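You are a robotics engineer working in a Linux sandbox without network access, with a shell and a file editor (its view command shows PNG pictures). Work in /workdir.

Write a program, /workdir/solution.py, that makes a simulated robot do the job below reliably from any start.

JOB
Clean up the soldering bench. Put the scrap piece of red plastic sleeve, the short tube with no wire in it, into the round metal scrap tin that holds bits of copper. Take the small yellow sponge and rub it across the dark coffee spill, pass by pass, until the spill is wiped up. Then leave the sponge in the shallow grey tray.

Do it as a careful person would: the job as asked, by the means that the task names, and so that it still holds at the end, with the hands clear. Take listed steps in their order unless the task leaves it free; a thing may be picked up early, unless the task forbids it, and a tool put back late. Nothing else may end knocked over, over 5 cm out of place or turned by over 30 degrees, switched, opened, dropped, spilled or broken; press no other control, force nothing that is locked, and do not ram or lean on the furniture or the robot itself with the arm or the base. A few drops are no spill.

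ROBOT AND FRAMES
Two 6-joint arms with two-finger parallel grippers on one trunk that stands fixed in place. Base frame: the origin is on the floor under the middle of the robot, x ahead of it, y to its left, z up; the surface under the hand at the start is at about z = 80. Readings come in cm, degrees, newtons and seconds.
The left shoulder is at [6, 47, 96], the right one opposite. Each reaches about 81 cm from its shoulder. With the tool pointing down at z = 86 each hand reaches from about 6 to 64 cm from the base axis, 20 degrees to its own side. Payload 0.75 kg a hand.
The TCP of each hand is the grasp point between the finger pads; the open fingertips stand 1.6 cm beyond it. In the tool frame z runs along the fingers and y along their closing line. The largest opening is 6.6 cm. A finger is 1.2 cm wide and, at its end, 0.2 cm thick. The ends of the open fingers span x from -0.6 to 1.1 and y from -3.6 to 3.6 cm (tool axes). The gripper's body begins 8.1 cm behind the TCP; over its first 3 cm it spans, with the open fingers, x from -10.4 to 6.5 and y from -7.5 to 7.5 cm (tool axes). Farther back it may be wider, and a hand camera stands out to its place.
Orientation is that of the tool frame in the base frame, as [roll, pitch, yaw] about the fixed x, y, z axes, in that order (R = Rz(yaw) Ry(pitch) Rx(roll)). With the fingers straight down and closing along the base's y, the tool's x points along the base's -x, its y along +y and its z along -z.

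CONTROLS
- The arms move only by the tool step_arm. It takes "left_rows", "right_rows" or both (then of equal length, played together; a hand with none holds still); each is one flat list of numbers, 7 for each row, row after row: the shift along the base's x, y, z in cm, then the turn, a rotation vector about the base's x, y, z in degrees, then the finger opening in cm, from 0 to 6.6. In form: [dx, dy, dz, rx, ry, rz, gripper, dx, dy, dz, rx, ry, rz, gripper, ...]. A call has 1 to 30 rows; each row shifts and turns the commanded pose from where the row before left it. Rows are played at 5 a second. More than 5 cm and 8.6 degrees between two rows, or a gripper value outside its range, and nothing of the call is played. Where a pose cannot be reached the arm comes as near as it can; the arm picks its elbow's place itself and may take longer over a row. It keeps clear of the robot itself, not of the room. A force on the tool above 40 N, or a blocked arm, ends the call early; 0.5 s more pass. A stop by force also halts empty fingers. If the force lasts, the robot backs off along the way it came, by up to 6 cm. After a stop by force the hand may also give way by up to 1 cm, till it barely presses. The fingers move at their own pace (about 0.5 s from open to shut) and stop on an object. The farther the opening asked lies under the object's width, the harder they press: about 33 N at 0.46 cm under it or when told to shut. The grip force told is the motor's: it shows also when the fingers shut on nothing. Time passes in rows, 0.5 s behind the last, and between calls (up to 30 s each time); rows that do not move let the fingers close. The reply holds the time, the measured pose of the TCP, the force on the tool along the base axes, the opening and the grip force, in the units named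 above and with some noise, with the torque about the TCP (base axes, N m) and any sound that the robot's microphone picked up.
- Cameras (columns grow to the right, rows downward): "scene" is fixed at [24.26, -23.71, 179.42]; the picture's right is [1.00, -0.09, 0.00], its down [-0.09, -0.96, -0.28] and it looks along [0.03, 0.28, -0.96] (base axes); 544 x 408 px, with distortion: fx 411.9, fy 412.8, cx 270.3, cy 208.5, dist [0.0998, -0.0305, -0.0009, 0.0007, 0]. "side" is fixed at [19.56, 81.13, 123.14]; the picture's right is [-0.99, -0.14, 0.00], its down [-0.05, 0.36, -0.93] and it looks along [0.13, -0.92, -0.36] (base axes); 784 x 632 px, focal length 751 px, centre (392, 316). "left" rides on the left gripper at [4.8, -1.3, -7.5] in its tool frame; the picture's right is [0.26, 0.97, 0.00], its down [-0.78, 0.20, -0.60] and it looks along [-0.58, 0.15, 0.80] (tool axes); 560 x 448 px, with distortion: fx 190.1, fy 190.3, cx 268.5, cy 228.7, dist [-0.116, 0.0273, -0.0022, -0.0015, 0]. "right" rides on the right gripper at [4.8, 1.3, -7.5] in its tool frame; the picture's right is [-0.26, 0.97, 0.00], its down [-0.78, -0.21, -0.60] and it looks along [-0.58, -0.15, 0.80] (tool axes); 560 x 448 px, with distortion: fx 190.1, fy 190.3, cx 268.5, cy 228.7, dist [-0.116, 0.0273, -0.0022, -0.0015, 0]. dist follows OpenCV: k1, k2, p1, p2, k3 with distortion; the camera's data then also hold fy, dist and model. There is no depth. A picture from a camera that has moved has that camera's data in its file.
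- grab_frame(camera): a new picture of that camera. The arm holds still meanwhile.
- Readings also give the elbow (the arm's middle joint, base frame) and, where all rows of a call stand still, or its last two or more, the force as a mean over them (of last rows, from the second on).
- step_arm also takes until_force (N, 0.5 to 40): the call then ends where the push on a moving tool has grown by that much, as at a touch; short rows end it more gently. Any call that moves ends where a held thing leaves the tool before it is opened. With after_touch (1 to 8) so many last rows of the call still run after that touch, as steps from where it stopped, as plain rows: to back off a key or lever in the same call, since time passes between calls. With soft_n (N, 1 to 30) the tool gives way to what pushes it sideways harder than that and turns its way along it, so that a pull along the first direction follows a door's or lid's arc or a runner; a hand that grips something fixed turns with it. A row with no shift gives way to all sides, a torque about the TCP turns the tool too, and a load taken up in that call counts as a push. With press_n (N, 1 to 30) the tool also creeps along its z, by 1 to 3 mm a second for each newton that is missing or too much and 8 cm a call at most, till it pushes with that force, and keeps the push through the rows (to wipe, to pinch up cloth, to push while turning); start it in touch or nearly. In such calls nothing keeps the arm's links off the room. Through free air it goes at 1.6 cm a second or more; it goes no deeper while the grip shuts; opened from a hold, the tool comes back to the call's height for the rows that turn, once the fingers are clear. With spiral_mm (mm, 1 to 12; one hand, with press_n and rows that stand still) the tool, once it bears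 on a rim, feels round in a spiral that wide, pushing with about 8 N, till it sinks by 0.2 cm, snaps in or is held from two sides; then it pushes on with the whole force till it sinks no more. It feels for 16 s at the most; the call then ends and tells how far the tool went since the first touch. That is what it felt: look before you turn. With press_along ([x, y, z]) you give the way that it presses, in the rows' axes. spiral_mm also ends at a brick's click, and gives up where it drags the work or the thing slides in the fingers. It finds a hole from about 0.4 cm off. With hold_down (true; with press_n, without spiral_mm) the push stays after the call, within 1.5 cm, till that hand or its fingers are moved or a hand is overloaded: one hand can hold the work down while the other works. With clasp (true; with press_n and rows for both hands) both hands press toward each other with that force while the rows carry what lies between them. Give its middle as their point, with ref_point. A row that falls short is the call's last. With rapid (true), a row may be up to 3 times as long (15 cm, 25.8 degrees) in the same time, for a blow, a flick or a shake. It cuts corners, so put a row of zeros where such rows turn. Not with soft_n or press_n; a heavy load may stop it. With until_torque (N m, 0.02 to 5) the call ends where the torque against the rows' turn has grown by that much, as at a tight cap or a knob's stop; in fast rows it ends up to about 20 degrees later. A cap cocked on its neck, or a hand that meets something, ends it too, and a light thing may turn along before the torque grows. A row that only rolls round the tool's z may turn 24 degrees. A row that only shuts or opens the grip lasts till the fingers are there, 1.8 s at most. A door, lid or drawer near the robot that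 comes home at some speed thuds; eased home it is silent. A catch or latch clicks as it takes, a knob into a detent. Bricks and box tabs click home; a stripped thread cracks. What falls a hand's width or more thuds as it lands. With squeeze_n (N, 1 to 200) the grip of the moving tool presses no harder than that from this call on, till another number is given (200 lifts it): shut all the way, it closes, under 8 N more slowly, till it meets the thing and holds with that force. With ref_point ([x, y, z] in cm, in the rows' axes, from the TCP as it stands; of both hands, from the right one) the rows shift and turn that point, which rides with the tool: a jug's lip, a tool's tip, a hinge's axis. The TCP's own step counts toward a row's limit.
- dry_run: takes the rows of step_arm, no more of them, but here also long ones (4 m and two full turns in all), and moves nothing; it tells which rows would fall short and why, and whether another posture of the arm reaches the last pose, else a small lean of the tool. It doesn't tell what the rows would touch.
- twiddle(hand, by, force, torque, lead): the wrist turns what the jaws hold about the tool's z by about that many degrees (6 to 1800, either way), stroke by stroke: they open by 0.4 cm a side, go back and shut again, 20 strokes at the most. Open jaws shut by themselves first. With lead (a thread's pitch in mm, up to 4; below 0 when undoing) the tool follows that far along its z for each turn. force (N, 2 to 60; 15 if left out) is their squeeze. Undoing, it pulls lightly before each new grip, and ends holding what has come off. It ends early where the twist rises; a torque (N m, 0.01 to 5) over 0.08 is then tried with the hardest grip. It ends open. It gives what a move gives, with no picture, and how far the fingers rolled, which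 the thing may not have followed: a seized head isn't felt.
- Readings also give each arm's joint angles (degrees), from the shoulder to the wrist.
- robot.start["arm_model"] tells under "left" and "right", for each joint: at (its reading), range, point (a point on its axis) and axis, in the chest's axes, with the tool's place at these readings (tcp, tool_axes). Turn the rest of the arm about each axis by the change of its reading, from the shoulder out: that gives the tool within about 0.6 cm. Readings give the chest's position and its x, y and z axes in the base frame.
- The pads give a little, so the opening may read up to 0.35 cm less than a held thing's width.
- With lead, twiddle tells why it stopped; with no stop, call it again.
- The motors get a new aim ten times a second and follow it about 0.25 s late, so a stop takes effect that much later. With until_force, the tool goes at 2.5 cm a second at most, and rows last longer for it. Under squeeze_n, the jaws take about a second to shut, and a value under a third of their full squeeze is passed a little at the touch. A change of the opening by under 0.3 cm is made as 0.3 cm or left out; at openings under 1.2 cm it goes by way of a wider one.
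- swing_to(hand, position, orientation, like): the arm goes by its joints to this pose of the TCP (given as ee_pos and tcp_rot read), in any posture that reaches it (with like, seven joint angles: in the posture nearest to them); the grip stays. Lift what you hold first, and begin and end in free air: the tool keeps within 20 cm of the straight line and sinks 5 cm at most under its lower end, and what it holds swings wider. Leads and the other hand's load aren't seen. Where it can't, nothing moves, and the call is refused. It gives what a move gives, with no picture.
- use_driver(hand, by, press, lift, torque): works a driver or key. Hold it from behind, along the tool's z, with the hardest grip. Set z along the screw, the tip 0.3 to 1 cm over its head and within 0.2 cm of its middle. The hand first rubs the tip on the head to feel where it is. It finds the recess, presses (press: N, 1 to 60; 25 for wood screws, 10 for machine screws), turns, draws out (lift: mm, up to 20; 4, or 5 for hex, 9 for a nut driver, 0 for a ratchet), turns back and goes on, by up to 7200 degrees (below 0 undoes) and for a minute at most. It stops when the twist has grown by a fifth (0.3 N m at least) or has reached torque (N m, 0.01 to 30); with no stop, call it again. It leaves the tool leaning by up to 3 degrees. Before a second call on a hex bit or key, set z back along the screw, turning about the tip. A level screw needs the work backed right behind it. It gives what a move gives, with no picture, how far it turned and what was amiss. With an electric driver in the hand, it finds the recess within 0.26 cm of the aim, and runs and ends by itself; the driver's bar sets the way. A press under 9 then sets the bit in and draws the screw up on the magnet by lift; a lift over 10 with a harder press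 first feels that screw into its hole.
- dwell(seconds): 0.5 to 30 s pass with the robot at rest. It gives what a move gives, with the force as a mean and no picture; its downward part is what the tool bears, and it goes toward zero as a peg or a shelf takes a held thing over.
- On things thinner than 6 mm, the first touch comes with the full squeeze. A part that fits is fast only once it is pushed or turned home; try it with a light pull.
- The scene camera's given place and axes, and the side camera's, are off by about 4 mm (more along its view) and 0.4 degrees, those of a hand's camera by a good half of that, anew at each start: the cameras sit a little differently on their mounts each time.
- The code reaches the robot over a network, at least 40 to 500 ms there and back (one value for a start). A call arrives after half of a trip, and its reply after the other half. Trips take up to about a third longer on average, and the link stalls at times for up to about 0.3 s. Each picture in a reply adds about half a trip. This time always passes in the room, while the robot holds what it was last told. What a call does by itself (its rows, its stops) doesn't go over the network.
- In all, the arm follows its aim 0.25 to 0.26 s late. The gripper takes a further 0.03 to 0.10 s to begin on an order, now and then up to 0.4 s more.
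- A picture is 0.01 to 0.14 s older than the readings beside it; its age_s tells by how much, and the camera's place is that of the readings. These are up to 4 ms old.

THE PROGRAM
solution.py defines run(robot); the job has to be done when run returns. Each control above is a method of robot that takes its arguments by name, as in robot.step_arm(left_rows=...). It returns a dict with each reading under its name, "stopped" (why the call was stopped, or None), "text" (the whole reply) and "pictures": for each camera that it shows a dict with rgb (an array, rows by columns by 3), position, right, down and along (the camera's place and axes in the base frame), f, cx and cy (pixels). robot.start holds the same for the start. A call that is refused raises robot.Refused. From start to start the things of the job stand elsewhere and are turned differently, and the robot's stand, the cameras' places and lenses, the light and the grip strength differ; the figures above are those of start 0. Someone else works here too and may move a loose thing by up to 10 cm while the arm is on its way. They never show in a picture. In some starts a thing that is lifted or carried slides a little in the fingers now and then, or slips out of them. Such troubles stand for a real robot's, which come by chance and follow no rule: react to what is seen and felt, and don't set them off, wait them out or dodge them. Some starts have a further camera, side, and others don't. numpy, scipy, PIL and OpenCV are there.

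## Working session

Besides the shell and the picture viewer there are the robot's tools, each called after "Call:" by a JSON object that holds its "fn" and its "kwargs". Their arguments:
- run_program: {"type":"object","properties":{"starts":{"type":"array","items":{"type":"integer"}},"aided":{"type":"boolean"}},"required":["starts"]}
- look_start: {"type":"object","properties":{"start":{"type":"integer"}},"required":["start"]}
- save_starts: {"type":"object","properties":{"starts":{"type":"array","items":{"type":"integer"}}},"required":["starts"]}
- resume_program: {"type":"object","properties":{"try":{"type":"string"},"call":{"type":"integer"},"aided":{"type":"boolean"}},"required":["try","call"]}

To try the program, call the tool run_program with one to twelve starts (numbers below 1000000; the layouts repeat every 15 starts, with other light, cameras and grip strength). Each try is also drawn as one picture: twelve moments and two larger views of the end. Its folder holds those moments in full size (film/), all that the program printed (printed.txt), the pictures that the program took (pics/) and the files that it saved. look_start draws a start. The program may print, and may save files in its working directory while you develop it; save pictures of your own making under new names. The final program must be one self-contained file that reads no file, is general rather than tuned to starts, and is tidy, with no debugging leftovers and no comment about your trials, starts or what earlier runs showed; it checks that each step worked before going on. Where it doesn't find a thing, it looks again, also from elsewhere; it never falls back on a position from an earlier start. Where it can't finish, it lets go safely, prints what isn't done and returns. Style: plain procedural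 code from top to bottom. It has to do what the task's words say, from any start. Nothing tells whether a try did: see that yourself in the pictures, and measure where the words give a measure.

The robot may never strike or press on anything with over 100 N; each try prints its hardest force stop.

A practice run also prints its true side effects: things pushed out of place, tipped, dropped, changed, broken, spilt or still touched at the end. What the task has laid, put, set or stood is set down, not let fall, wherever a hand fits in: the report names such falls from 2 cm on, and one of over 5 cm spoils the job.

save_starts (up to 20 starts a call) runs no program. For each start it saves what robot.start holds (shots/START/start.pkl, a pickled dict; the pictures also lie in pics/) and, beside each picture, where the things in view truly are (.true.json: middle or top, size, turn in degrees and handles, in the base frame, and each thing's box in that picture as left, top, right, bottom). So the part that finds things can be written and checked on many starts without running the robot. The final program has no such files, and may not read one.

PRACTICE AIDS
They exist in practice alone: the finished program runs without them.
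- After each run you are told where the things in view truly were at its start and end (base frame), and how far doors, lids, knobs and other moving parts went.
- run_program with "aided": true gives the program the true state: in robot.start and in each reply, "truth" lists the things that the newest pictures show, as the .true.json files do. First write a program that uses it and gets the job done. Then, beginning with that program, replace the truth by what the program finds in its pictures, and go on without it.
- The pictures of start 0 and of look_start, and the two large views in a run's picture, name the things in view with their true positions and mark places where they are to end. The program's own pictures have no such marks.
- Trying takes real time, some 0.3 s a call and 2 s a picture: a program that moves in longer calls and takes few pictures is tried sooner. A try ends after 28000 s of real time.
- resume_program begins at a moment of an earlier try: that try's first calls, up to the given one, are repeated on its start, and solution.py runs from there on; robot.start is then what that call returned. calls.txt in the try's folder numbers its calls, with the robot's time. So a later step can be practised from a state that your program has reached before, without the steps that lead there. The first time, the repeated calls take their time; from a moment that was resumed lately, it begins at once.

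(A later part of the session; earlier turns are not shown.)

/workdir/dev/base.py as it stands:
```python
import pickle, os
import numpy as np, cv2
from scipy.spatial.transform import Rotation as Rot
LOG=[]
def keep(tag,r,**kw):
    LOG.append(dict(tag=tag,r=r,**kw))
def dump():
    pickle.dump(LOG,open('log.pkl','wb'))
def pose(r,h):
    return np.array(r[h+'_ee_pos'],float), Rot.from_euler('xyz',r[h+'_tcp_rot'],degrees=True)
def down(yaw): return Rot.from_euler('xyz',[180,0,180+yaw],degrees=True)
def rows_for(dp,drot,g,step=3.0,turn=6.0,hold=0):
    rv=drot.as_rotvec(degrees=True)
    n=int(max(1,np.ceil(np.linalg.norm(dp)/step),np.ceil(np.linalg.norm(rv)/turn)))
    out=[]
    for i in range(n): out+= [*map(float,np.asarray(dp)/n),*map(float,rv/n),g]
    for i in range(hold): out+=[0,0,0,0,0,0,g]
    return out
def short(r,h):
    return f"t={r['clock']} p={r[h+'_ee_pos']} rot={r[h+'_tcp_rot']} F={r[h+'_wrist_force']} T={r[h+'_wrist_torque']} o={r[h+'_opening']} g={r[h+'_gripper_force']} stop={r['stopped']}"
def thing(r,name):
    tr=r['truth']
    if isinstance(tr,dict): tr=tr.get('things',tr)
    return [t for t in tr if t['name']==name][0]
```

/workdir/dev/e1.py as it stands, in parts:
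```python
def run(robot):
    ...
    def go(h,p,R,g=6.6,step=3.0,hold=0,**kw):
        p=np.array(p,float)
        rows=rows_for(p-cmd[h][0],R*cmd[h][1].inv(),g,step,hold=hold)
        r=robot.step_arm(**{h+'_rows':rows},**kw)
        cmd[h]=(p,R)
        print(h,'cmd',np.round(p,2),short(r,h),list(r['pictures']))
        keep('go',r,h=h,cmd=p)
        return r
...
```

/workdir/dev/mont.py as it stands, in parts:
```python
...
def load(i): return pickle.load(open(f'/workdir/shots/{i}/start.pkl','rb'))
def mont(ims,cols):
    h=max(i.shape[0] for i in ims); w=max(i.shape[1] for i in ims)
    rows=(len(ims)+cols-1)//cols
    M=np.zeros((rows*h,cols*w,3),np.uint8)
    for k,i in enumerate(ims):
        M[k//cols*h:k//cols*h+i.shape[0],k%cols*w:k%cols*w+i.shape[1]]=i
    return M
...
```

Call:
{"fn": "run_program", "kwargs": {"starts": [0], "aided": true}}

```text
start 0: the program ran to its end; ended at 53 s after 39 calls; force stops 0; side effects: none; picture: runs/002_start0/film.png
truly, at the start (base frame, cm): insulating sleeve middle [43.6, -22.6, 80.7], turned -60.0 degrees; scrap tin middle [29.9, -26.8, 82.5], turned 165.0 degrees; tip sponge middle [52.0, 19.0, 80.9]; cooling tray middle [33.0, 28.0, 83.0], turned 0.0 degrees; insulating tape roll middle [31.0, 29.0, 80.9], turned -147.0 degrees; copper cable lug middle [30.1, -25.6, 80.9], turned 165.0 degrees; copper cable lug middle [29.5, -28.0, 80.9], turned 165.0 degrees; circuit board middle [52.1, -8.0, 80.7], turned -90.0 degrees; unstripped lead middle [51.2, -25.0, 80.8], turned -92.0 degrees; circuit board middle [51.9, 3.1, 80.7], turned -89.0 degrees; unstripped lead middle [54.9, -25.2, 80.8], turned -90.0 degrees; stripped lead middle [59.5, -6.0, 80.8], turned -87.0 degrees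; unstripped lead middle [59.0, -25.1, 80.8], turned -89.0 degrees; sample bench second drawer middle [35.2, -18.3, 66.6], slid to 0.0 (shut 0.0, open 32.0); sample bench first drawer middle [35.2, 31.2, 66.6], slid to 0.0 (shut 0.0, open 32.0); unstripped lead middle [62.9, -25.1, 80.8], turned -94.0 degrees
truly, at the end (base frame, cm): insulating sleeve middle [43.6, -22.6, 80.7], turned -60.0 degrees; scrap tin middle [29.9, -26.8, 82.5], turned 165.0 degrees; tip sponge middle [52.0, 19.0, 80.9]; cooling tray middle [33.0, 28.0, 83.0], turned 0.0 degrees; copper cable lug middle [30.1, -25.6, 80.9], turned 165.0 degrees; copper cable lug middle [29.5, -28.0, 80.9], turned 165.0 degrees; unstripped lead middle [51.2, -25.0, 80.8], turned -92.0 degrees; circuit board middle [52.1, -8.0, 80.7], turned -90.0 degrees; sample bench second drawer middle [35.2, -18.3, 66.6], slid to 0.0 (shut 0.0, open 32.0); unstripped lead middle [54.9, -25.2, 80.8], turned -90.0 degrees; circuit board middle [51.9, 3.1, 80.7], turned -89.0 degrees; unstripped lead middle [59.0, -25.1, 80.8], turned -89.0 degrees; long-nose pliers middle [28.8, 50.3, 80.7], turned -82.0 degrees; stripped lead middle [59.5, -6.0, 80.8], turned -87.0 degrees; unstripped lead middle [62.9, -25.1, 80.8], turned -94.0 degrees; terminated lead middle [51.0, -45.1, 80.8], turned -90.0 degrees
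truly, parts that move: sample bench second drawer slides from 0 (shut) to 320 (open) mm: 0 at the start, 0 to 0 on the way, 0 at the end; sample bench first drawer slides from 0 (shut) to 320 (open) mm: 0 at the start, 0 to 0 on the way, 0 at the end
2, -15.02, 81.67] rot=[178.6, 0.8, -179.9] F=[-2.5, -3.5, 21.5] T=[-0.18, 0.14, -0.08] o=3.1 g=3.1 stop=None []
right cmd [ 34.  -15.   80.8] t=42.0 p=[33.91, -15.07, 81.67] rot=[178.8, 0.7, -179.9] F=[-4.4, -4.7, 7.8] T=[0.16, -0.23, 0.04] o=3.0 g=0.3 stop=None []
right cmd [ 34.  -15.   81.4] t=43.3 p=[33.75, -15.31, 81.66] rot=[179.4, 0.1, -179.9] F=[-3.7, -3.1, 0.4] T=[0.28, -0.24, -0.01] o=3.0 g=0.0 stop=None []
right cmd [ 34. -15.  82.] t=44.6 p=[33.54, -15.51, 81.68] rot=[180.0, -0.4, -179.9] F=[-1.9, -1.7, -3.3] T=[0.31, -0.26, 0.0] o=3.0 g=0.1 stop=None []
right cmd [ 34.  -15.   82.6] t=46.0 p=[33.36, -15.72, 81.75] rot=[-179.3, -1.0, -179.9] F=[-0.9, -2.0, -8.3] T=[0.3, -0.24, -0.03] o=3.0 g=0.1 stop=None []
right cmd [ 34.  -15.   83.2] t=47.4 p=[33.32, -15.79, 82.09] rot=[-179.1, -1.2, -179.9] F=[-1.4, -1.9, -10.0] T=[0.3, -0.28, 0.0] o=3.0 g=0.1 stop=None []
right cmd [ 34. -15.  86.] t=48.7 p=[33.43, -15.64, 84.95] rot=[-179.1, -1.2, -179.9] F=[-1.7, -2.9, -9.7] T=[0.32, -0.26, 0.0] o=3.0 g=0.1 stop=None []
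right cmd [ 34. -15.  79.] t=50.3 p=[33.71, -15.39, 85.0] rot=[-179.8, -0.5, -179.8] F=[4.8, 4.5, 1.8] T=[-0.2, 0.29, 0.0] o=3.0 g=0.0 stop=stopped in row 4 (right hand): the force on the tool changed by as much as was asked; the commanded pose now lies on the row's line, as far along as the tool got []
clock: 50.3
left_ee_pos: [25.02, 51.95, 108.53]
left_tcp_rot: [-179.0, 0.1, -179.9]
left_wrist_force: [-1.8, -1.5, -0.3]
left_wrist_torque: [0.1, 0.06, 0.04]
left_opening: 6.59
left_gripper_force: 0.1
left_joint angles: [-15.6, -30.5, 0.0, 113.5, 0.9, 97.1, -15.4]
left_elbow: [-3.69, 44.29, 124.9]
right_ee_pos: [33.71, -15.39, 85.0]
right_tcp_rot: [-179.8, -0.5, -179.8]
right_wrist_force: [4.8, 4.5, 1.8]
right_wrist_torque: [-0.2, 0.29, 0.0]
right_opening: 3.0
right_gripper_force: 0.0
right_joint angles: [48.6, 22.7, 0.0, 100.5, 0.3, 57.3, 48.3]
right_elbow: [17.32, -34.2, 121.38]
right joints allow a turn about the tool's z of: [120.0, -220.0]
chest position: [0.01, -0.0, 95.99]
chest axes: [[1.0, 0.0, 0.0], [0.0, 1.0, 0.0], [0.0, 0.0, 1.0]]
stopped in row 4 (right hand): the force on the tool changed by as much as was asked; the commanded pose now lies on the row's line, as far along as the tool got
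t=51.6 p=[33.78, -15.27, 84.99] rot=[179.8, -0.2, -179.8] F=[5.4, 5.7, 1.4] T=[-0.3, 0.19, 0.06] o=3.0 g=0.0 stop=None
t=53.4 p=[33.5, -15.6, 88.59] rot=[-179.0, -1.2, -179.8] F=[-1.6, -0.9, -9.7] T=[0.28, -0.28, 0.02] o=3.0 g=0.0 stop=None
```

```bash
cd /workdir; ls runs/002_start0 runs/002_start0/*/; cut -c1-250 runs/002_start0/printed.txt | grep -v -E '^(left_|right_|chest)' | head -80
```

```text
runs/002_start0:
calls.txt
film
film.png
log.pkl
pics
printed.txt
solution.py

runs/002_start0/film/:
00_0s.png
01_7s.png
02_7s.png
03_13s.png
04_18s.png
05_24s.png
06_29s.png
07_35s.png
08_41s.png
09_46s.png
10_52s.png
11_53s.png

runs/002_start0/pics/:
000_left.json
000_left.png
000_right.json
000_right.png
000_scene.json
000_scene.png
000_side.json
000_side.png
004_scene.json
004_scene.png
006_right.json
006_right.png
009_right.json
009_right.png
011_right.json
011_right.png
013_right.json
013_right.png
026_right.json
026_right.png
035_right.json
035_right.png
<class 'list'> [{'name': 'insulating sleeve', 'centre': [43.6, -22.6, 80.7], 'size': [6.0, 1.3, 1.4], 'yaw': -60.0, 'tilt': 0, 'foot_top_z': [80.0, 81.4]}, {'name': 'scrap tin', 'centre': [29.9, -26.8, 82.5], 'size': [9.0, 8.8, 5.0], 'yaw': 165.0, 't
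left cmd [ 25.  52. 108.] t=3.1 p=[25.32, 51.93, 108.45] rot=[-179.2, 0.0, 179.9] F=[9.6, 1.1, 2.0] T=[0.2, -0.41, 0.05] o=6.59 g=0.1 stop=None []
clock: 3.1
left joints allow a turn about the tool's z of: [160.0, -190.0]
dict_keys(['stopped', 'text', 'clock', 'left_ee_pos', 'left_tcp_rot', 'left_wrist_force', 'left_wrist_torque', 'left_opening', 'left_gripper_force', 'left_joint angles', 'left_elbow', 'right_ee_pos', 'right_tcp_rot', 'right_wrist_force', 'right_wrist
right cmd [ 25. -52. 108.] t=6.8 p=[25.17, -51.91, 108.39] rot=[178.9, -0.5, -179.9] F=[2.9, -0.1, -4.7] T=[-0.18, -0.35, -0.04] o=6.59 g=0.0 stop=None []
taken
[{'name': 'insulating sleeve', 'centre': [43.6, -22.6, 80.7], 'size': [6.0, 1.3, 1.4], 'yaw': -60.0, 'tilt': 0, 'foot_top_z': [80.0, 81.4]}, {'name': 'scrap tin', 'centre': [29.9, -26.8, 82.5], 'size': [9.0, 8.8, 5.0], 'yaw': 165.0, 'tilt': 0, 'foot_
right cmd [ 34. -15. 104.] t=10.9 p=[33.92, -15.32, 104.31] rot=[179.2, 0.1, -179.8] F=[-11.9, -15.0, -9.9] T=[0.39, -0.2, 0.03] o=3.0 g=0.0 stop=None []
right cmd [ 34. -15.  96.] t=13.0 p=[33.96, -15.23, 96.9] rot=[178.9, 0.5, -179.9] F=[1.5, 1.9, 7.3] T=[-0.24, 0.32, -0.05] o=3.0 g=0.1 stop=None []
right cmd [ 34. -15.  90.] t=14.8 p=[34.04, -15.14, 90.77] rot=[178.9, 0.5, -180.0] F=[3.2, 2.3, 7.0] T=[-0.27, 0.32, 0.0] o=3.0 g=0.1 stop=None []
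right cmd [ 34. -15.  86.] t=16.7 p=[34.03, -15.01, 86.83] rot=[178.9, 0.5, -179.9] F=[3.4, 1.6, 6.5] T=[-0.27, 0.31, 0.02] o=3.0 g=0.0 stop=None []
right cmd [ 34.  -15.   85.6] t=18.3 p=[34.06, -15.01, 86.42] rot=[178.9, 0.5, -179.9] F=[2.5, 2.7, 6.4] T=[-0.32, 0.28, -0.05] o=3.0 g=0.1 stop=None []
right cmd [ 34.  -15.   85.2] t=19.6 p=[33.96, -15.08, 86.04] rot=[179.0, 0.5, -179.9] F=[1.4, 1.1, 5.8] T=[-0.22, 0.28, 0.02] o=3.0 g=0.0 stop=None []
right cmd [ 34.  -15.   84.8] t=21.0 p=[33.99, -15.05, 85.67] rot=[178.9, 0.5, -179.9] F=[1.9, 2.5, 6.5] T=[-0.34, 0.31, -0.01] o=3.0 g=0.1 stop=None []
right cmd [ 34.  -15.   84.4] t=22.3 p=[34.0, -15.04, 85.31] rot=[178.9, 0.5, -179.9] F=[2.1, 1.9, 6.7] T=[-0.32, 0.28, 0.0] o=3.0 g=0.1 stop=None []
right cmd [ 34. -15.  84.] t=23.7 p=[33.96, -15.07, 84.92] rot=[178.9, 0.5, -179.9] F=[2.0, 2.5, 6.0] T=[-0.3, 0.31, -0.05] o=3.0 g=0.0 stop=None []
right cmd [ 34.  -15.   83.6] t=25.1 p=[33.95, -15.03, 84.64] rot=[178.9, 0.5, -179.9] F=[2.6, 1.9, 6.4] T=[-0.29, 0.29, -0.02] o=3.0 g=0.0 stop=None []
right cmd [ 34.  -15.   83.2] t=26.4 p=[34.0, -15.03, 84.16] rot=[178.9, 0.6, -179.9] F=[2.5, 1.6, 6.2] T=[-0.29, 0.31, 0.06] o=3.0 g=0.1 stop=None []
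right cmd [ 34.  -15.   82.8] t=27.7 p=[34.0, -15.0, 83.79] rot=[178.9, 0.5, -179.9] F=[1.8, 0.4, 6.1] T=[-0.35, 0.29, 0.0] o=3.0 g=0.0 stop=None []
right cmd [ 34.  -15.   82.4] t=29.1 p=[33.91, -15.1, 83.31] rot=[179.0, 0.5, -179.9] F=[1.4, 0.2, 6.3] T=[-0.29, 0.28, -0.01] o=3.0 g=0.1 stop=None []
right cmd [ 34. -15.  82.] t=30.7 p=[33.93, -15.03, 82.98] rot=[178.9, 0.6, -179.9] F=[4.3, 3.1, 6.1] T=[-0.33, 0.3, 0.03] o=3.0 g=0.1 stop=None []
right cmd [ 34.  -15.   81.6] t=32.0 p=[33.93, -15.03, 82.6] rot=[178.9, 0.5, -179.9] F=[2.6, 2.0, 6.9] T=[-0.3, 0.3, 0.05] o=3.0 g=0.1 stop=None []
right cmd [ 34.  -15.   81.2] t=33.4 p=[33.89, -15.08, 82.14] rot=[179.0, 0.5, -179.9] F=[2.0, 1.1, 5.8] T=[-0.33, 0.28, 0.0] o=3.0 g=0.1 stop=None []
right cmd [ 34.  -15.   80.8] t=34.8 p=[33.9, -15.06, 81.75] rot=[178.9, 0.5, -179.9] F=[1.6, 2.3, 6.0] T=[-0.31, 0.25, 0.02] o=3.0 g=0.1 stop=None []
right cmd [ 34.  -15.   80.4] t=36.1 p=[33.92, -15.05, 81.66] rot=[178.8, 0.6, -179.9] F=[3.7, 3.1, 17.2] T=[-0.63, 0.49, -0.03] o=3.04 g=1.3 stop=None []
right cmd [ 34. -15.  80.] t=37.5 p=[33.93, -15.02, 81.67] rot=[178.7, 0.7, -179.9] F=[-0.2, 0.7, 25.0] T=[-0.88, 0.58, 0.01] o=3.1 g=3.2 stop=None []
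right cmd [ 34.  -15.   79.6] t=38.9 p=[33.94, -15.0, 81.67] rot=[178.6, 0.8, -179.9] F=[-0.7, -1.9, 30.7] T=[-0.94, 0.73, 0.01] o=3.14 g=4.4 stop=None []
right cmd [ 34.  -15.   80.2] t=40.6 p=[33.92, -15.02, 81.67] rot=[178.6, 0.8, -179.9] F=[-2.5, -3.5, 21.5] T=[-0.18, 0.14, -0.08] o=3.1 g=3.1 stop=None []
right cmd [ 34.  -15.   80.8] t=42.0 p=[33.91, -15.07, 81.67] rot=[178.8, 0.7, -179.9] F=[-4.4, -4.7, 7.8] T=[0.16, -0.23, 0.04] o=3.0 g=0.3 stop=None []
right cmd [ 34.  -15.   81.4] t=43.3 p=[33.75, -15.31, 81.66] rot=[179.4, 0.1, -179.9] F=[-3.7, -3.1, 0.4] T=[0.28, -0.24, -0.01] o=3.0 g=0.0 stop=None []
right cmd [ 34. -15.  82.] t=44.6 p=[33.54, -15.51, 81.68] rot=[180.0, -0.4, -179.9] F=[-1.9, -1.7, -3.3] T=[0.31, -0.26, 0.0] o=3.0 g=0.1 stop=None []
right cmd [ 34.  -15.   82.6] t=46.0 p=[33.36, -15.72, 81.75] rot=[-179.3, -1.0, -179.9] F=[-0.9, -2.0, -8.3] T=[0.3, -0.24, -0.03] o=3.0 g=0.1 stop=None []
right cmd [ 34.  -15.   83.2] t=47.4 p=[33.32, -15.79, 82.09] rot=[-179.1, -1.2, -179.9] F=[-1.4, -1.9, -10.0] T=[0.3, -0.28, 0.0] o=3.0 g=0.1 stop=None []
right cmd [ 34. -15.  86.] t=48.7 p=[33.43, -15.64, 84.95] rot=[-179.1, -1.2, -179.9] F=[-1.7, -2.9, -9.7] T=[0.32, -0.26, 0.0] o=3.0 g=0.1 stop=None []
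right cmd [ 34. -15.  79.] t=50.3 p=[33.71, -15.39, 85.0] rot=[-179.8, -0.5, -179.8] F=[4.8, 4.5, 1.8] T=[-0.2, 0.29, 0.0] o=3.0 g=0.0 stop=stopped in row 4 (right hand): the force on the tool changed by as much as was asked; the commanded pose now l
clock: 50.3
right joints allow a turn about the tool's z of: [120.0, -220.0]
stopped in row 4 (right hand): the force on the tool changed by as much as was asked; the commanded pose now lies on the row's line, as far along as the tool got
t=51.6 p=[33.78, -15.27, 84.99] rot=[179.8, -0.2, -179.8] F=[5.4, 5.7, 1.4] T=[-0.3, 0.19, 0.06] o=3.0 g=0.0 stop=None
t=53.4 p=[33.5, -15.6, 88.59] rot=[-179.0, -1.2, -179.8] F=[-1.6, -0.9, -9.7] T=[0.28, -0.28, 0.02] o=3.0 g=0.0 stop=None
```

View /workdir/runs/002_start0/film.png

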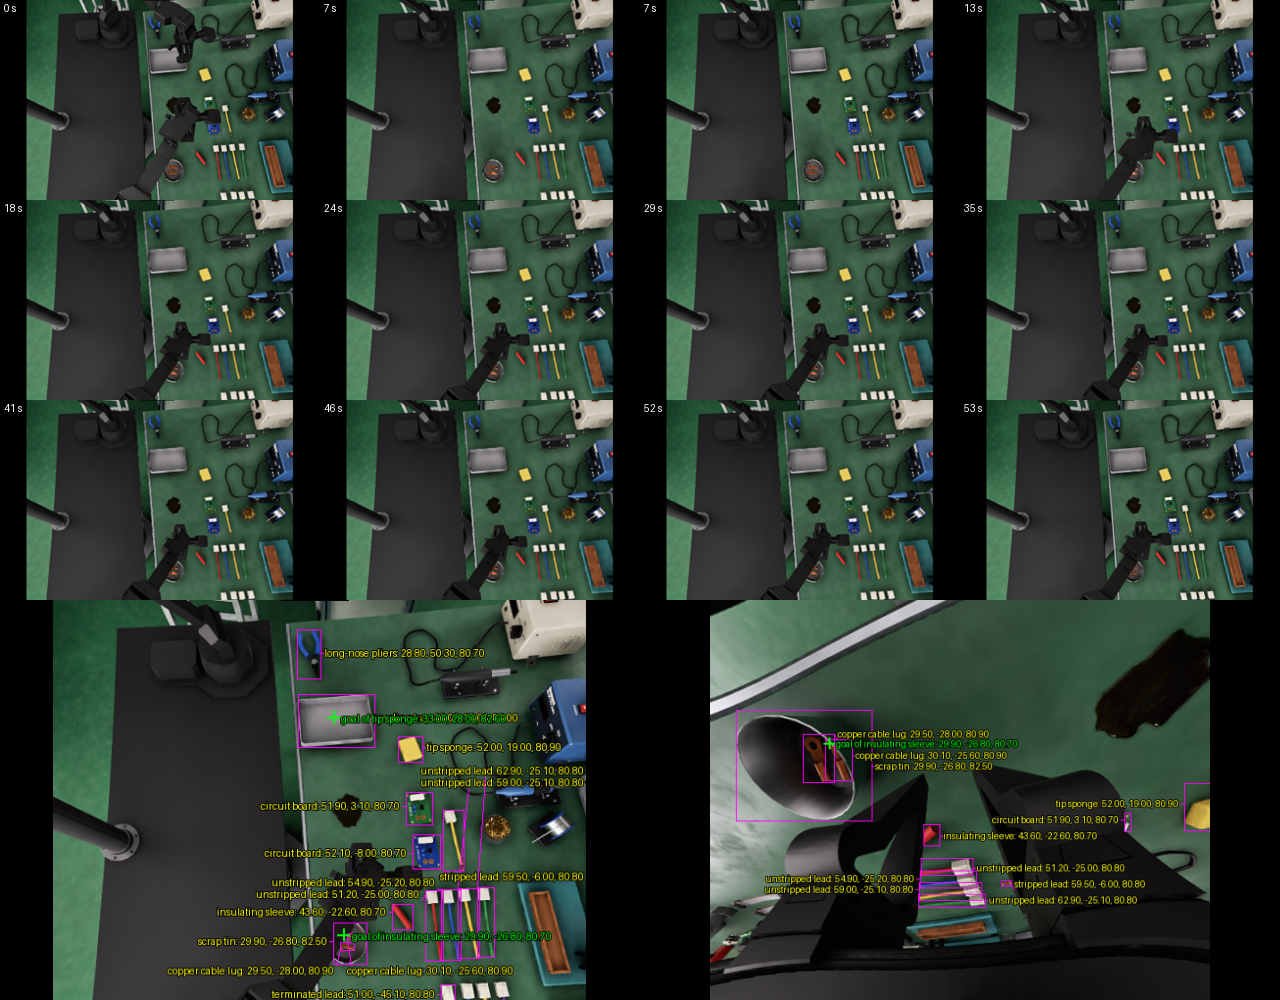

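```bash
cd /workdir; cat > dev/geo.py <<'E'
import numpy as np, cv2
def cam_axes(pic): return np.array([pic['right'],pic['down'],pic['along']],float)
def project(pic,P):
    q=(np.asarray(P,float)-pic['position'])@cam_axes(pic).T
    z=np.maximum(q[...,2],1e-3)
    x,y=q[...,0]/z,q[...,1]/z
    k1,k2,p1,p2,k3=pic.get('dist',np.zeros(5))
    r2=x*x+y*y
    g=1+r2*(k1+r2*(k2+r2*k3))
    u=x*g+2*p1*x*y+p2*(r2+2*x*x); v=y*g+p1*(r2+2*y*y)+2*p2*x*y
    return np.stack([pic['cx']+pic['f']*u,pic['cy']+pic.get('fy',pic['f'])*v],-1)
def topview(pic,x0,x1,y0,y1,z=80.,res=0.1):
    xs=np.arange(x0,x1,res); ys=np.arange(y0,y1,res)
    X,Y=np.meshgrid(xs,ys,indexing='ij')
    uv=project(pic,np.stack([X,Y,np.full_like(X,z)],-1)).astype(np.float32)
    uv=np.clip(uv,-1e4,1e4)
    return cv2.remap(pic['rgb'],uv[...,0],uv[...,1],cv2.INTER_LINEAR)
E
cat > dev/v1.py <<'E'
import sys,pickle; sys.path.insert(0,'dev')
from geo import *; from mont import *
L=pickle.load(open('runs/002_start0/log.pkl','rb'))
ims=[]
for e in L:
    for c,p in e['r']['pictures'].items():
        if c=='side': continue
        im=topview(p,18,66,-40,40,res=0.15)[:,:,::-1].copy()
        for t in L[0]['r']['truth']:
            x,y,_=t['centre']; cv2.drawMarker(im,(int((y+40)/0.15),int((x-18)/0.15)),(255,0,255),0,8)
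        cv2.putText(im,c+' %.1f'%p['position'][2],(5,20),0,0.6,(0,255,255),2)
        ims.append(im)
cv2.imwrite('viz/a.png',mont(ims[:9],3))
E
python3 dev/v1.py
```

```text
(no output)
```

View /workdir/viz/a.png

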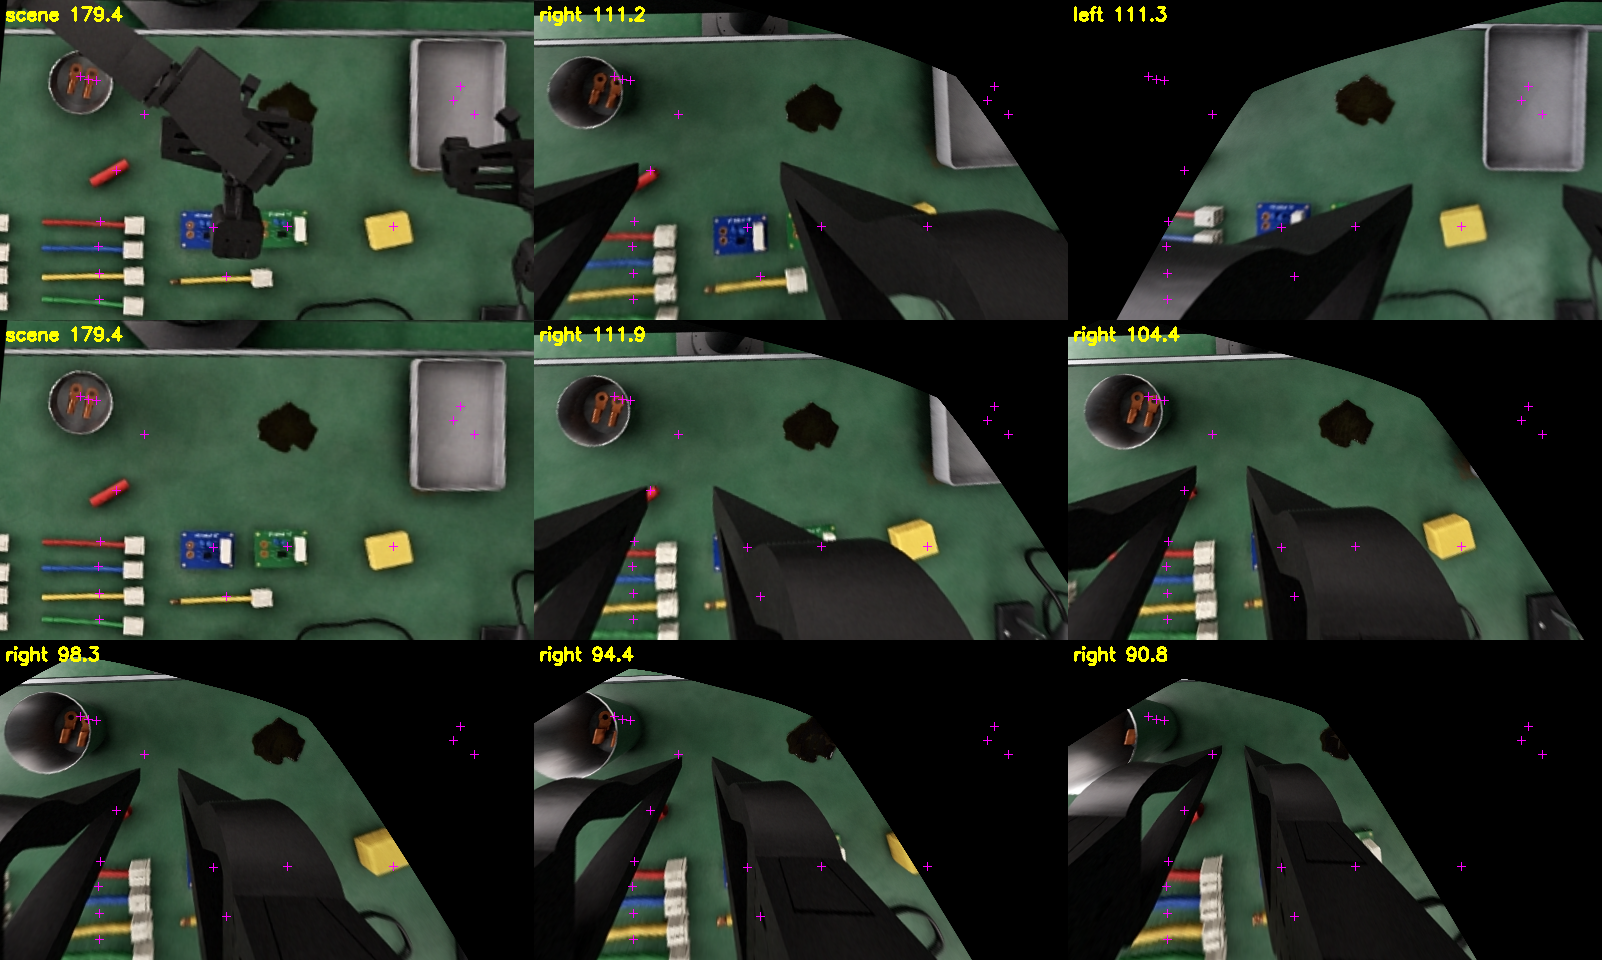

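```bash
cd /workdir; cat > dev/e2.py <<'E'
def wrap(a,period=180): return (a+period/2)%period-period/2
def run(robot):
    try: run2(robot)
    finally: dump()
def run2(robot):
    r=robot.start
    keep('start',r)
    cmd={h:pose(r,h) for h in ('left','right')}
    grip={'left':6.6,'right':6.6}
    def go(h,p=None,R=None,g=None,step=3.0,hold=0,**kw):
        p=cmd[h][0] if p is None else np.array(p,float)
        R=cmd[h][1] if R is None else R
        if g is not None: grip[h]=g
        rows=rows_for(p-cmd[h][0],R*cmd[h][1].inv(),grip[h],step,hold=hold)
        r=robot.step_arm(**{h+'_rows':rows},**kw)
        cmd[h]=(p,R)
        print(h,'cmd',np.round(p,2),short(r,h))
        keep('go',r,h=h,cmd=p)
        return r
    def pic(c,tag):
        r=robot.grab_frame(camera=c); keep(tag,r,h=c); return r
    def lower(h,xy,z,step=1.0):
        r=LOG[-1]['r']
        for k in range(8):
            m=np.array(r[h+'_ee_pos']); e=np.array([*xy,z])-m
            if e[2]>-0.1: break
            d=e.copy(); d[:2]*=0.7
            d[2]=e[2] if e[2]>-1.5 else e[2]*0.6
            r=go(h,cmd[h][0]+d,step=step)
        return r
    go('left',[25,52,108],down(0)); go('right',[25,-52,108],down(0))
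    r=pic('scene','scene0'); S=r
    sl=thing(r,'insulating sleeve'); tin=thing(r,'scrap tin'); sp=thing(r,'tip sponge'); tray=thing(r,'cooling tray')
    top=topview(r['pictures']['scene'],26,46,-6,16).astype(float)
    m=(top.max(2)<50).astype(np.uint8); n,lab,st,cen=cv2.connectedComponentsWithStats(m); k=1+np.argmax(st[1:,4])
    spill=np.array([26+cen[k][1]*.1,-6+cen[k][0]*.1]); print('spill',spill,st[k])
    h='right'; c=sl['centre']; yaw=wrap(sl['yaw'])
    go(h,[c[0],c[1],100],down(yaw),g=4.5); pic(h,'sleeve100')
    lower(h,c[:2],90); pic(h,'sleeve90')
    lower(h,c[:2],85.5); pic(h,'sleeve85')
    lower(h,c[:2],82.0); pic(h,'sleeve82')
    go(h,g=0.0,hold=6,squeeze_n=12); pic(h,'sleevegrip')
    go(h,cmd[h][0]+[0,0,14]); r=pic(h,'sleeveup'); print(thing(r,'insulating sleeve'))
    c=tin['centre']
    go(h,[c[0],c[1],96],down(0)); pic(h,'tin96')
    lower(h,c[:2],91); pic(h,'tin91')
    lower(h,c[:2],88); pic(h,'tin88')
    lower(h,c[:2],84); pic(h,'tin84')
    for k in range(4):
        r=go(h,cmd[h][0]+[0,0,-0.25],hold=2)
    r=pic(h,'tin83'); print(thing(r,'insulating sleeve'))
    go(h,g=2.4,hold=3); r=pic(h,'tinopen');  print(thing(r,'insulating sleeve'))
    go(h,cmd[h][0]+[0,0,14]); pic(h,'tinup')
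    go(h,[25,-52,108],down(0)); pic('scene','scene1')
    h='left'; c=sp['centre']; co=np.array(sp['corners']); d=co[1]-co[0]; yaw=wrap(np.degrees(np.arctan2(d[1],d[0]))); print('yaw',yaw)
    go(h,[c[0],c[1],100],down(yaw),g=6.6); pic(h,'sponge100')
    lower(h,c[:2],90); pic(h,'sponge90')
    lower(h,c[:2],86); pic(h,'sponge86')
    lower(h,c[:2],82.3); pic(h,'sponge82')
    go(h,g=0.0,hold=6,squeeze_n=20); pic(h,'spongegrip')
    go(h,cmd[h][0]+[0,0,10]); r=pic(h,'spongeup'); print(thing(r,'tip sponge'))
    go(h,[spill[0],spill[1]+7,92],down(0)); pic(h,'spill92')
    lower(h,[spill[0],spill[1]+7],83.0)
    for k in range(4):
        r=go(h,cmd[h][0]+[0,0,-0.25],hold=2)
    r=pic(h,'spilldown'); print(thing(r,'tip sponge'))
    for k in range(7):
        go(h,cmd[h][0]+[0,-2,0],step=1.0)
    r=pic(h,'spillend'); print(thing(r,'tip sponge'))
    go(h,cmd[h][0]+[0,0,10]); r=pic(h,'spillup')
    go(h,[36,28,100]); pic('scene','scene2')
E
cat dev/base.py dev/geo.py dev/e2.py > solution.py
```

```text
(no output)
```

Call:
{"fn": "run_program", "kwargs": {"starts": [0], "aided": true}}

```text
start 0: the program crashed; ended at 11 s after 5 calls; force stops 0; side effects: none; picture: runs/003_start0/film.png
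truly, at the start (base frame, cm): insulating sleeve middle [43.6, -22.6, 80.7], turned -60.0 degrees; scrap tin middle [29.9, -26.8, 82.5], turned 165.0 degrees; tip sponge middle [52.0, 19.0, 80.9]; cooling tray middle [33.0, 28.0, 83.0], turned 0.0 degrees; insulating tape roll middle [31.0, 29.0, 80.9], turned -147.0 degrees; copper cable lug middle [30.1, -25.6, 80.9], turned 165.0 degrees; copper cable lug middle [29.5, -28.0, 80.9], turned 165.0 degrees; circuit board middle [52.1, -8.0, 80.7], turned -90.0 degrees; unstripped lead middle [51.2, -25.0, 80.8], turned -92.0 degrees; circuit board middle [51.9, 3.1, 80.7], turned -89.0 degrees; unstripped lead middle [54.9, -25.2, 80.8], turned -90.0 degrees; stripped lead middle [59.5, -6.0, 80.8], turned -87.0 degrees; unstripped lead middle [59.0, -25.1, 80.8], turned -89.0 degrees; sample bench second drawer middle [35.2, -18.3, 66.6], slid to 0.0 (shut 0.0, open 32.0); sample bench first drawer middle [35.2, 31.2, 66.6], slid to 0.0 (shut 0.0, open 32.0); unstripped lead middle [62.9, -25.1, 80.8], turned -94.0 degrees
truly, at the end (base frame, cm): insulating sleeve middle [43.6, -22.6, 80.7], turned -60.0 degrees; scrap tin middle [29.9, -26.8, 82.5], turned 165.0 degrees; tip sponge middle [52.0, 19.0, 80.9]; cooling tray middle [33.0, 28.0, 83.0], turned 0.0 degrees; unstripped lead middle [51.2, -25.0, 80.8], turned -92.0 degrees; unstripped lead middle [54.9, -25.2, 80.8], turned -90.0 degrees; copper cable lug middle [30.1, -25.6, 80.9], turned 165.0 degrees; copper cable lug middle [29.5, -28.0, 80.9], turned 165.0 degrees; unstripped lead middle [59.0, -25.1, 80.8], turned -89.0 degrees; circuit board middle [52.1, -8.0, 80.7], turned -90.0 degrees; long-nose pliers middle [28.8, 50.3, 80.7], turned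 -82.0 degrees; unstripped lead middle [62.9, -25.1, 80.8], turned -94.0 degrees; terminated lead middle [51.0, -45.1, 80.8], turned -90.0 degrees; terminated lead middle [55.2, -45.0, 80.8], turned -92.0 degrees; terminated lead middle [58.9, -45.2, 80.8], turned -88.0 degrees; stripped lead middle [59.5, -6.0, 80.8], turned -87.0 degrees
truly, parts that move: sample bench second drawer slides from 0 (shut) to 320 (open) mm: 0 at the start, 0 to 0 on the way, 0 at the end; sample bench first drawer slides from 0 (shut) to 320 (open) mm: 0 at the start, 0 to 0 on the way, 0 at the end
left cmd [ 25.  52. 108.] t=3.1 p=[25.28, 51.91, 108.49] rot=[-179.4, -0.2, 180.0] F=[10.3, 1.1, 3.2] T=[0.2, -0.42, 0.05] o=6.59 g=0.1 stop=None
right cmd [ 25. -52. 108.] t=6.8 p=[25.17, -51.92, 108.39] rot=[178.9, -0.5, -179.9] F=[4.4, 0.6, -3.8] T=[-0.2, -0.37, -0.05] o=6.59 g=0.1 stop=None
spill [34.24072499  3.03094652] [  47   43   89   75 4469]
right cmd [ 43.6 -22.6 100. ] t=10.3 p=[43.39, -23.15, 100.35] rot=[179.5, 0.6, 120.4] F=[-15.3, -10.8, -8.1] T=[0.26, -0.31, 0.03] o=4.5 g=0.0 stop=None
Traceback (most recent call last):
  File "solution.py", line 44, in run
    try: run2(robot)
         ~~~~^^^^^^^
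  File "solution.py", line 80, in run2
    lower(h,c[:2],90); pic(h,'sleeve90')
    ~~~~~^^^^^^^^^^^^
  File "solution.py", line 66, in lower
    m=np.array(r[h+'_ee_pos']); e=np.array([*xy,z])-m
               ~^^^^^^^^^^^^^
KeyError: 'right_ee_pos'
```

```bash
cd /workdir; sed -i "s/        r=LOG\[-1\]\['r'\]/        r=[e['r'] for e in LOG if e['tag']=='go'][-1]/" dev/e2.py; cat dev/base.py dev/geo.py dev/e2.py > solution.py
```

```text
(no output)
```

Call:
{"fn": "run_program", "kwargs": {"starts": [0], "aided": true}}

```text
start 0: the program ran to its end; ended at 112 s after 89 calls; force stops 0; side effects: tip sponge is still touched; picture: runs/004_start0/film.png
truly, at the start (base frame, cm): insulating sleeve middle [43.6, -22.6, 80.7], turned -60.0 degrees; scrap tin middle [29.9, -26.8, 82.5], turned 165.0 degrees; tip sponge middle [52.0, 19.0, 80.9]; cooling tray middle [33.0, 28.0, 83.0], turned 0.0 degrees; insulating tape roll middle [31.0, 29.0, 80.9], turned -147.0 degrees; copper cable lug middle [30.1, -25.6, 80.9], turned 165.0 degrees; copper cable lug middle [29.5, -28.0, 80.9], turned 165.0 degrees; circuit board middle [52.1, -8.0, 80.7], turned -90.0 degrees; unstripped lead middle [51.2, -25.0, 80.8], turned -92.0 degrees; circuit board middle [51.9, 3.1, 80.7], turned -89.0 degrees; unstripped lead middle [54.9, -25.2, 80.8], turned -90.0 degrees; stripped lead middle [59.5, -6.0, 80.8], turned -87.0 degrees; unstripped lead middle [59.0, -25.1, 80.8], turned -89.0 degrees; sample bench second drawer middle [35.2, -18.3, 66.6], slid to 0.0 (shut 0.0, open 32.0); sample bench first drawer middle [35.2, 31.2, 66.6], slid to 0.0 (shut 0.0, open 32.0); unstripped lead middle [62.9, -25.1, 80.8], turned -94.0 degrees
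truly, at the end (base frame, cm): insulating sleeve middle [29.8, -27.0, 81.5], turned -13.0 degrees; scrap tin middle [29.9, -26.8, 82.5], turned 166.0 degrees; tip sponge middle [36.0, 28.5, 98.0]; cooling tray middle [33.0, 28.0, 83.0], turned 0.0 degrees; insulating tape roll middle [31.0, 29.0, 80.9], turned -147.0 degrees; long-nose pliers middle [28.8, 50.3, 80.7], turned -82.0 degrees; sample bench first drawer middle [35.2, 31.2, 66.6], slid to 0.0 (shut 0.0, open 32.0); circuit board middle [51.9, 3.1, 80.7], turned -89.0 degrees; copper cable lug middle [29.3, -28.3, 80.9], turned 165.0 degrees; hot air wand middle [72.0, 36.0, 85.6], turned 0.0 degrees; copper cable lug middle [30.2, -25.6, 80.9], turned 165.0 degrees; hot air wand cord middle [64.4, 46.9, 81.0]; terminated lead middle [51.0, -45.1, 80.8], turned -90.0 degrees; ribbon jumper middle [50.8, -64.9, 80.4], turned -91.0 degrees; soldering iron cord middle [70.8, 15.1, 81.0]; terminated lead middle [55.2, -45.0, 80.8], turned -92.0 degrees
truly, parts that move: sample bench second drawer slides from 0 (shut) to 320 (open) mm: 0 at the start, 0 to 0 on the way, 0 at the end; sample bench first drawer slides from 0 (shut) to 320 (open) mm: 0 at the start, 0 to 0 on the way, 0 at the end; soldering station temp dial turns from 0 (shut) to 140 (open) degrees: 70 at the start, 70 to 70 on the way, 70 at the end
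0.36, 0.28, -0.07] o=0.21 g=20.2 stop=None
left cmd [34.15  9.97 81.9 ] t=91.7 p=[34.25, 9.91, 83.05] rot=[-179.0, 0.8, -179.9] F=[2.4, -3.9, 9.1] T=[0.34, 0.23, -0.03] o=0.21 g=20.1 stop=None
left cmd [34.15  9.97 81.65] t=93.2 p=[34.28, 9.87, 82.91] rot=[-178.8, 0.9, -179.9] F=[1.0, -1.2, 10.2] T=[0.33, 0.27, -0.02] o=0.19 g=19.5 stop=None
left cmd [34.15  9.97 81.4 ] t=94.5 p=[34.29, 9.84, 82.79] rot=[-178.7, 1.0, -179.9] F=[1.7, -3.0, 13.1] T=[0.37, 0.23, -0.05] o=0.19 g=19.7 stop=None
left cmd [34.15  9.97 81.15] t=95.8 p=[34.35, 9.78, 82.68] rot=[-178.5, 1.1, -179.9] F=[-0.3, -1.2, 12.6] T=[0.39, 0.18, -0.09] o=0.17 g=19.2 stop=None
left cmd [34.15  9.97 80.9 ] t=97.2 p=[34.41, 9.71, 82.57] rot=[-178.2, 1.3, -179.8] F=[1.9, -3.8, 13.3] T=[0.3, 0.18, -0.01] o=0.17 g=19.5 stop=None
{'name': 'tip sponge', 'centre': [34.1, 9.7, 81.0], 'corners': [[36.8, 7.9, 80.4], [36.5, 11.6, 81.2], [31.3, 10.8, 81.2], [31.7, 7.6, 80.5]], 'top_z': 82.7}
left cmd [34.15  7.97 80.9 ] t=98.7 p=[34.46, 8.3, 82.27] rot=[-178.8, 1.1, -179.7] F=[-6.3, 14.4, 11.2] T=[-0.32, -0.21, 0.02] o=0.17 g=19.3 stop=None
left cmd [34.15  5.97 80.9 ] t=99.8 p=[34.57, 6.64, 82.2] rot=[-179.2, 1.0, -179.6] F=[-8.2, 17.3, 11.5] T=[-0.13, -0.16, 0.0] o=0.13 g=17.6 stop=None
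left cmd [34.15  3.97 80.9 ] t=101.5 p=[34.56, 4.57, 82.09] rot=[-179.4, 1.2, -179.8] F=[-5.9, 14.4, 10.9] T=[0.04, 0.08, 0.03] o=0.0 g=28.0 stop=None
left cmd [34.15  1.97 80.9 ] t=102.7 p=[34.61, 2.58, 82.1] rot=[-179.3, 1.3, -179.8] F=[-8.6, 18.4, 9.9] T=[-0.27, -0.14, -0.02] o=0.0 g=28.2 stop=None
left cmd [ 3.415e+01 -3.000e-02  8.090e+01] t=103.8 p=[34.68, 0.52, 82.11] rot=[-179.3, 1.3, -179.8] F=[-9.8, 20.5, 9.0] T=[-0.24, -0.15, -0.05] o=0.0 g=28.2 stop=None
left cmd [34.15 -2.03 80.9 ] t=104.9 p=[34.68, -1.44, 82.12] rot=[-179.3, 1.3, -179.7] F=[-9.4, 22.6, 9.9] T=[-0.24, -0.11, -0.04] o=0.0 g=27.4 stop=None
left cmd [34.15 -4.03 80.9 ] t=106.0 p=[34.77, -3.51, 82.14] rot=[-179.3, 1.3, -179.8] F=[-11.3, 25.8, 9.1] T=[-0.26, -0.12, -0.04] o=0.0 g=28.5 stop=None
{'name': 'tip sponge', 'centre': [34.5, -2.9, 81.1], 'corners': [[37.7, -3.5, 80.3], [37.2, -1.5, 81.4], [31.7, -1.7, 80.9], [31.4, -3.7, 80.3]], 'top_z': 83.1}
left cmd [34.15 -4.03 90.9 ] t=108.0 p=[34.04, -3.72, 89.9] rot=[179.0, 0.1, 179.9] F=[-8.2, 16.0, -3.8] T=[-0.35, -0.29, 0.01] o=0.0 g=27.8 stop=None
left cmd [ 36.  28. 100.] t=111.5 p=[36.15, 27.76, 99.75] rot=[179.8, -0.5, -180.0] F=[12.8, -9.9, 0.6] T=[-0.21, -0.39, 0.02] o=0.0 g=27.9 stop=None
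```

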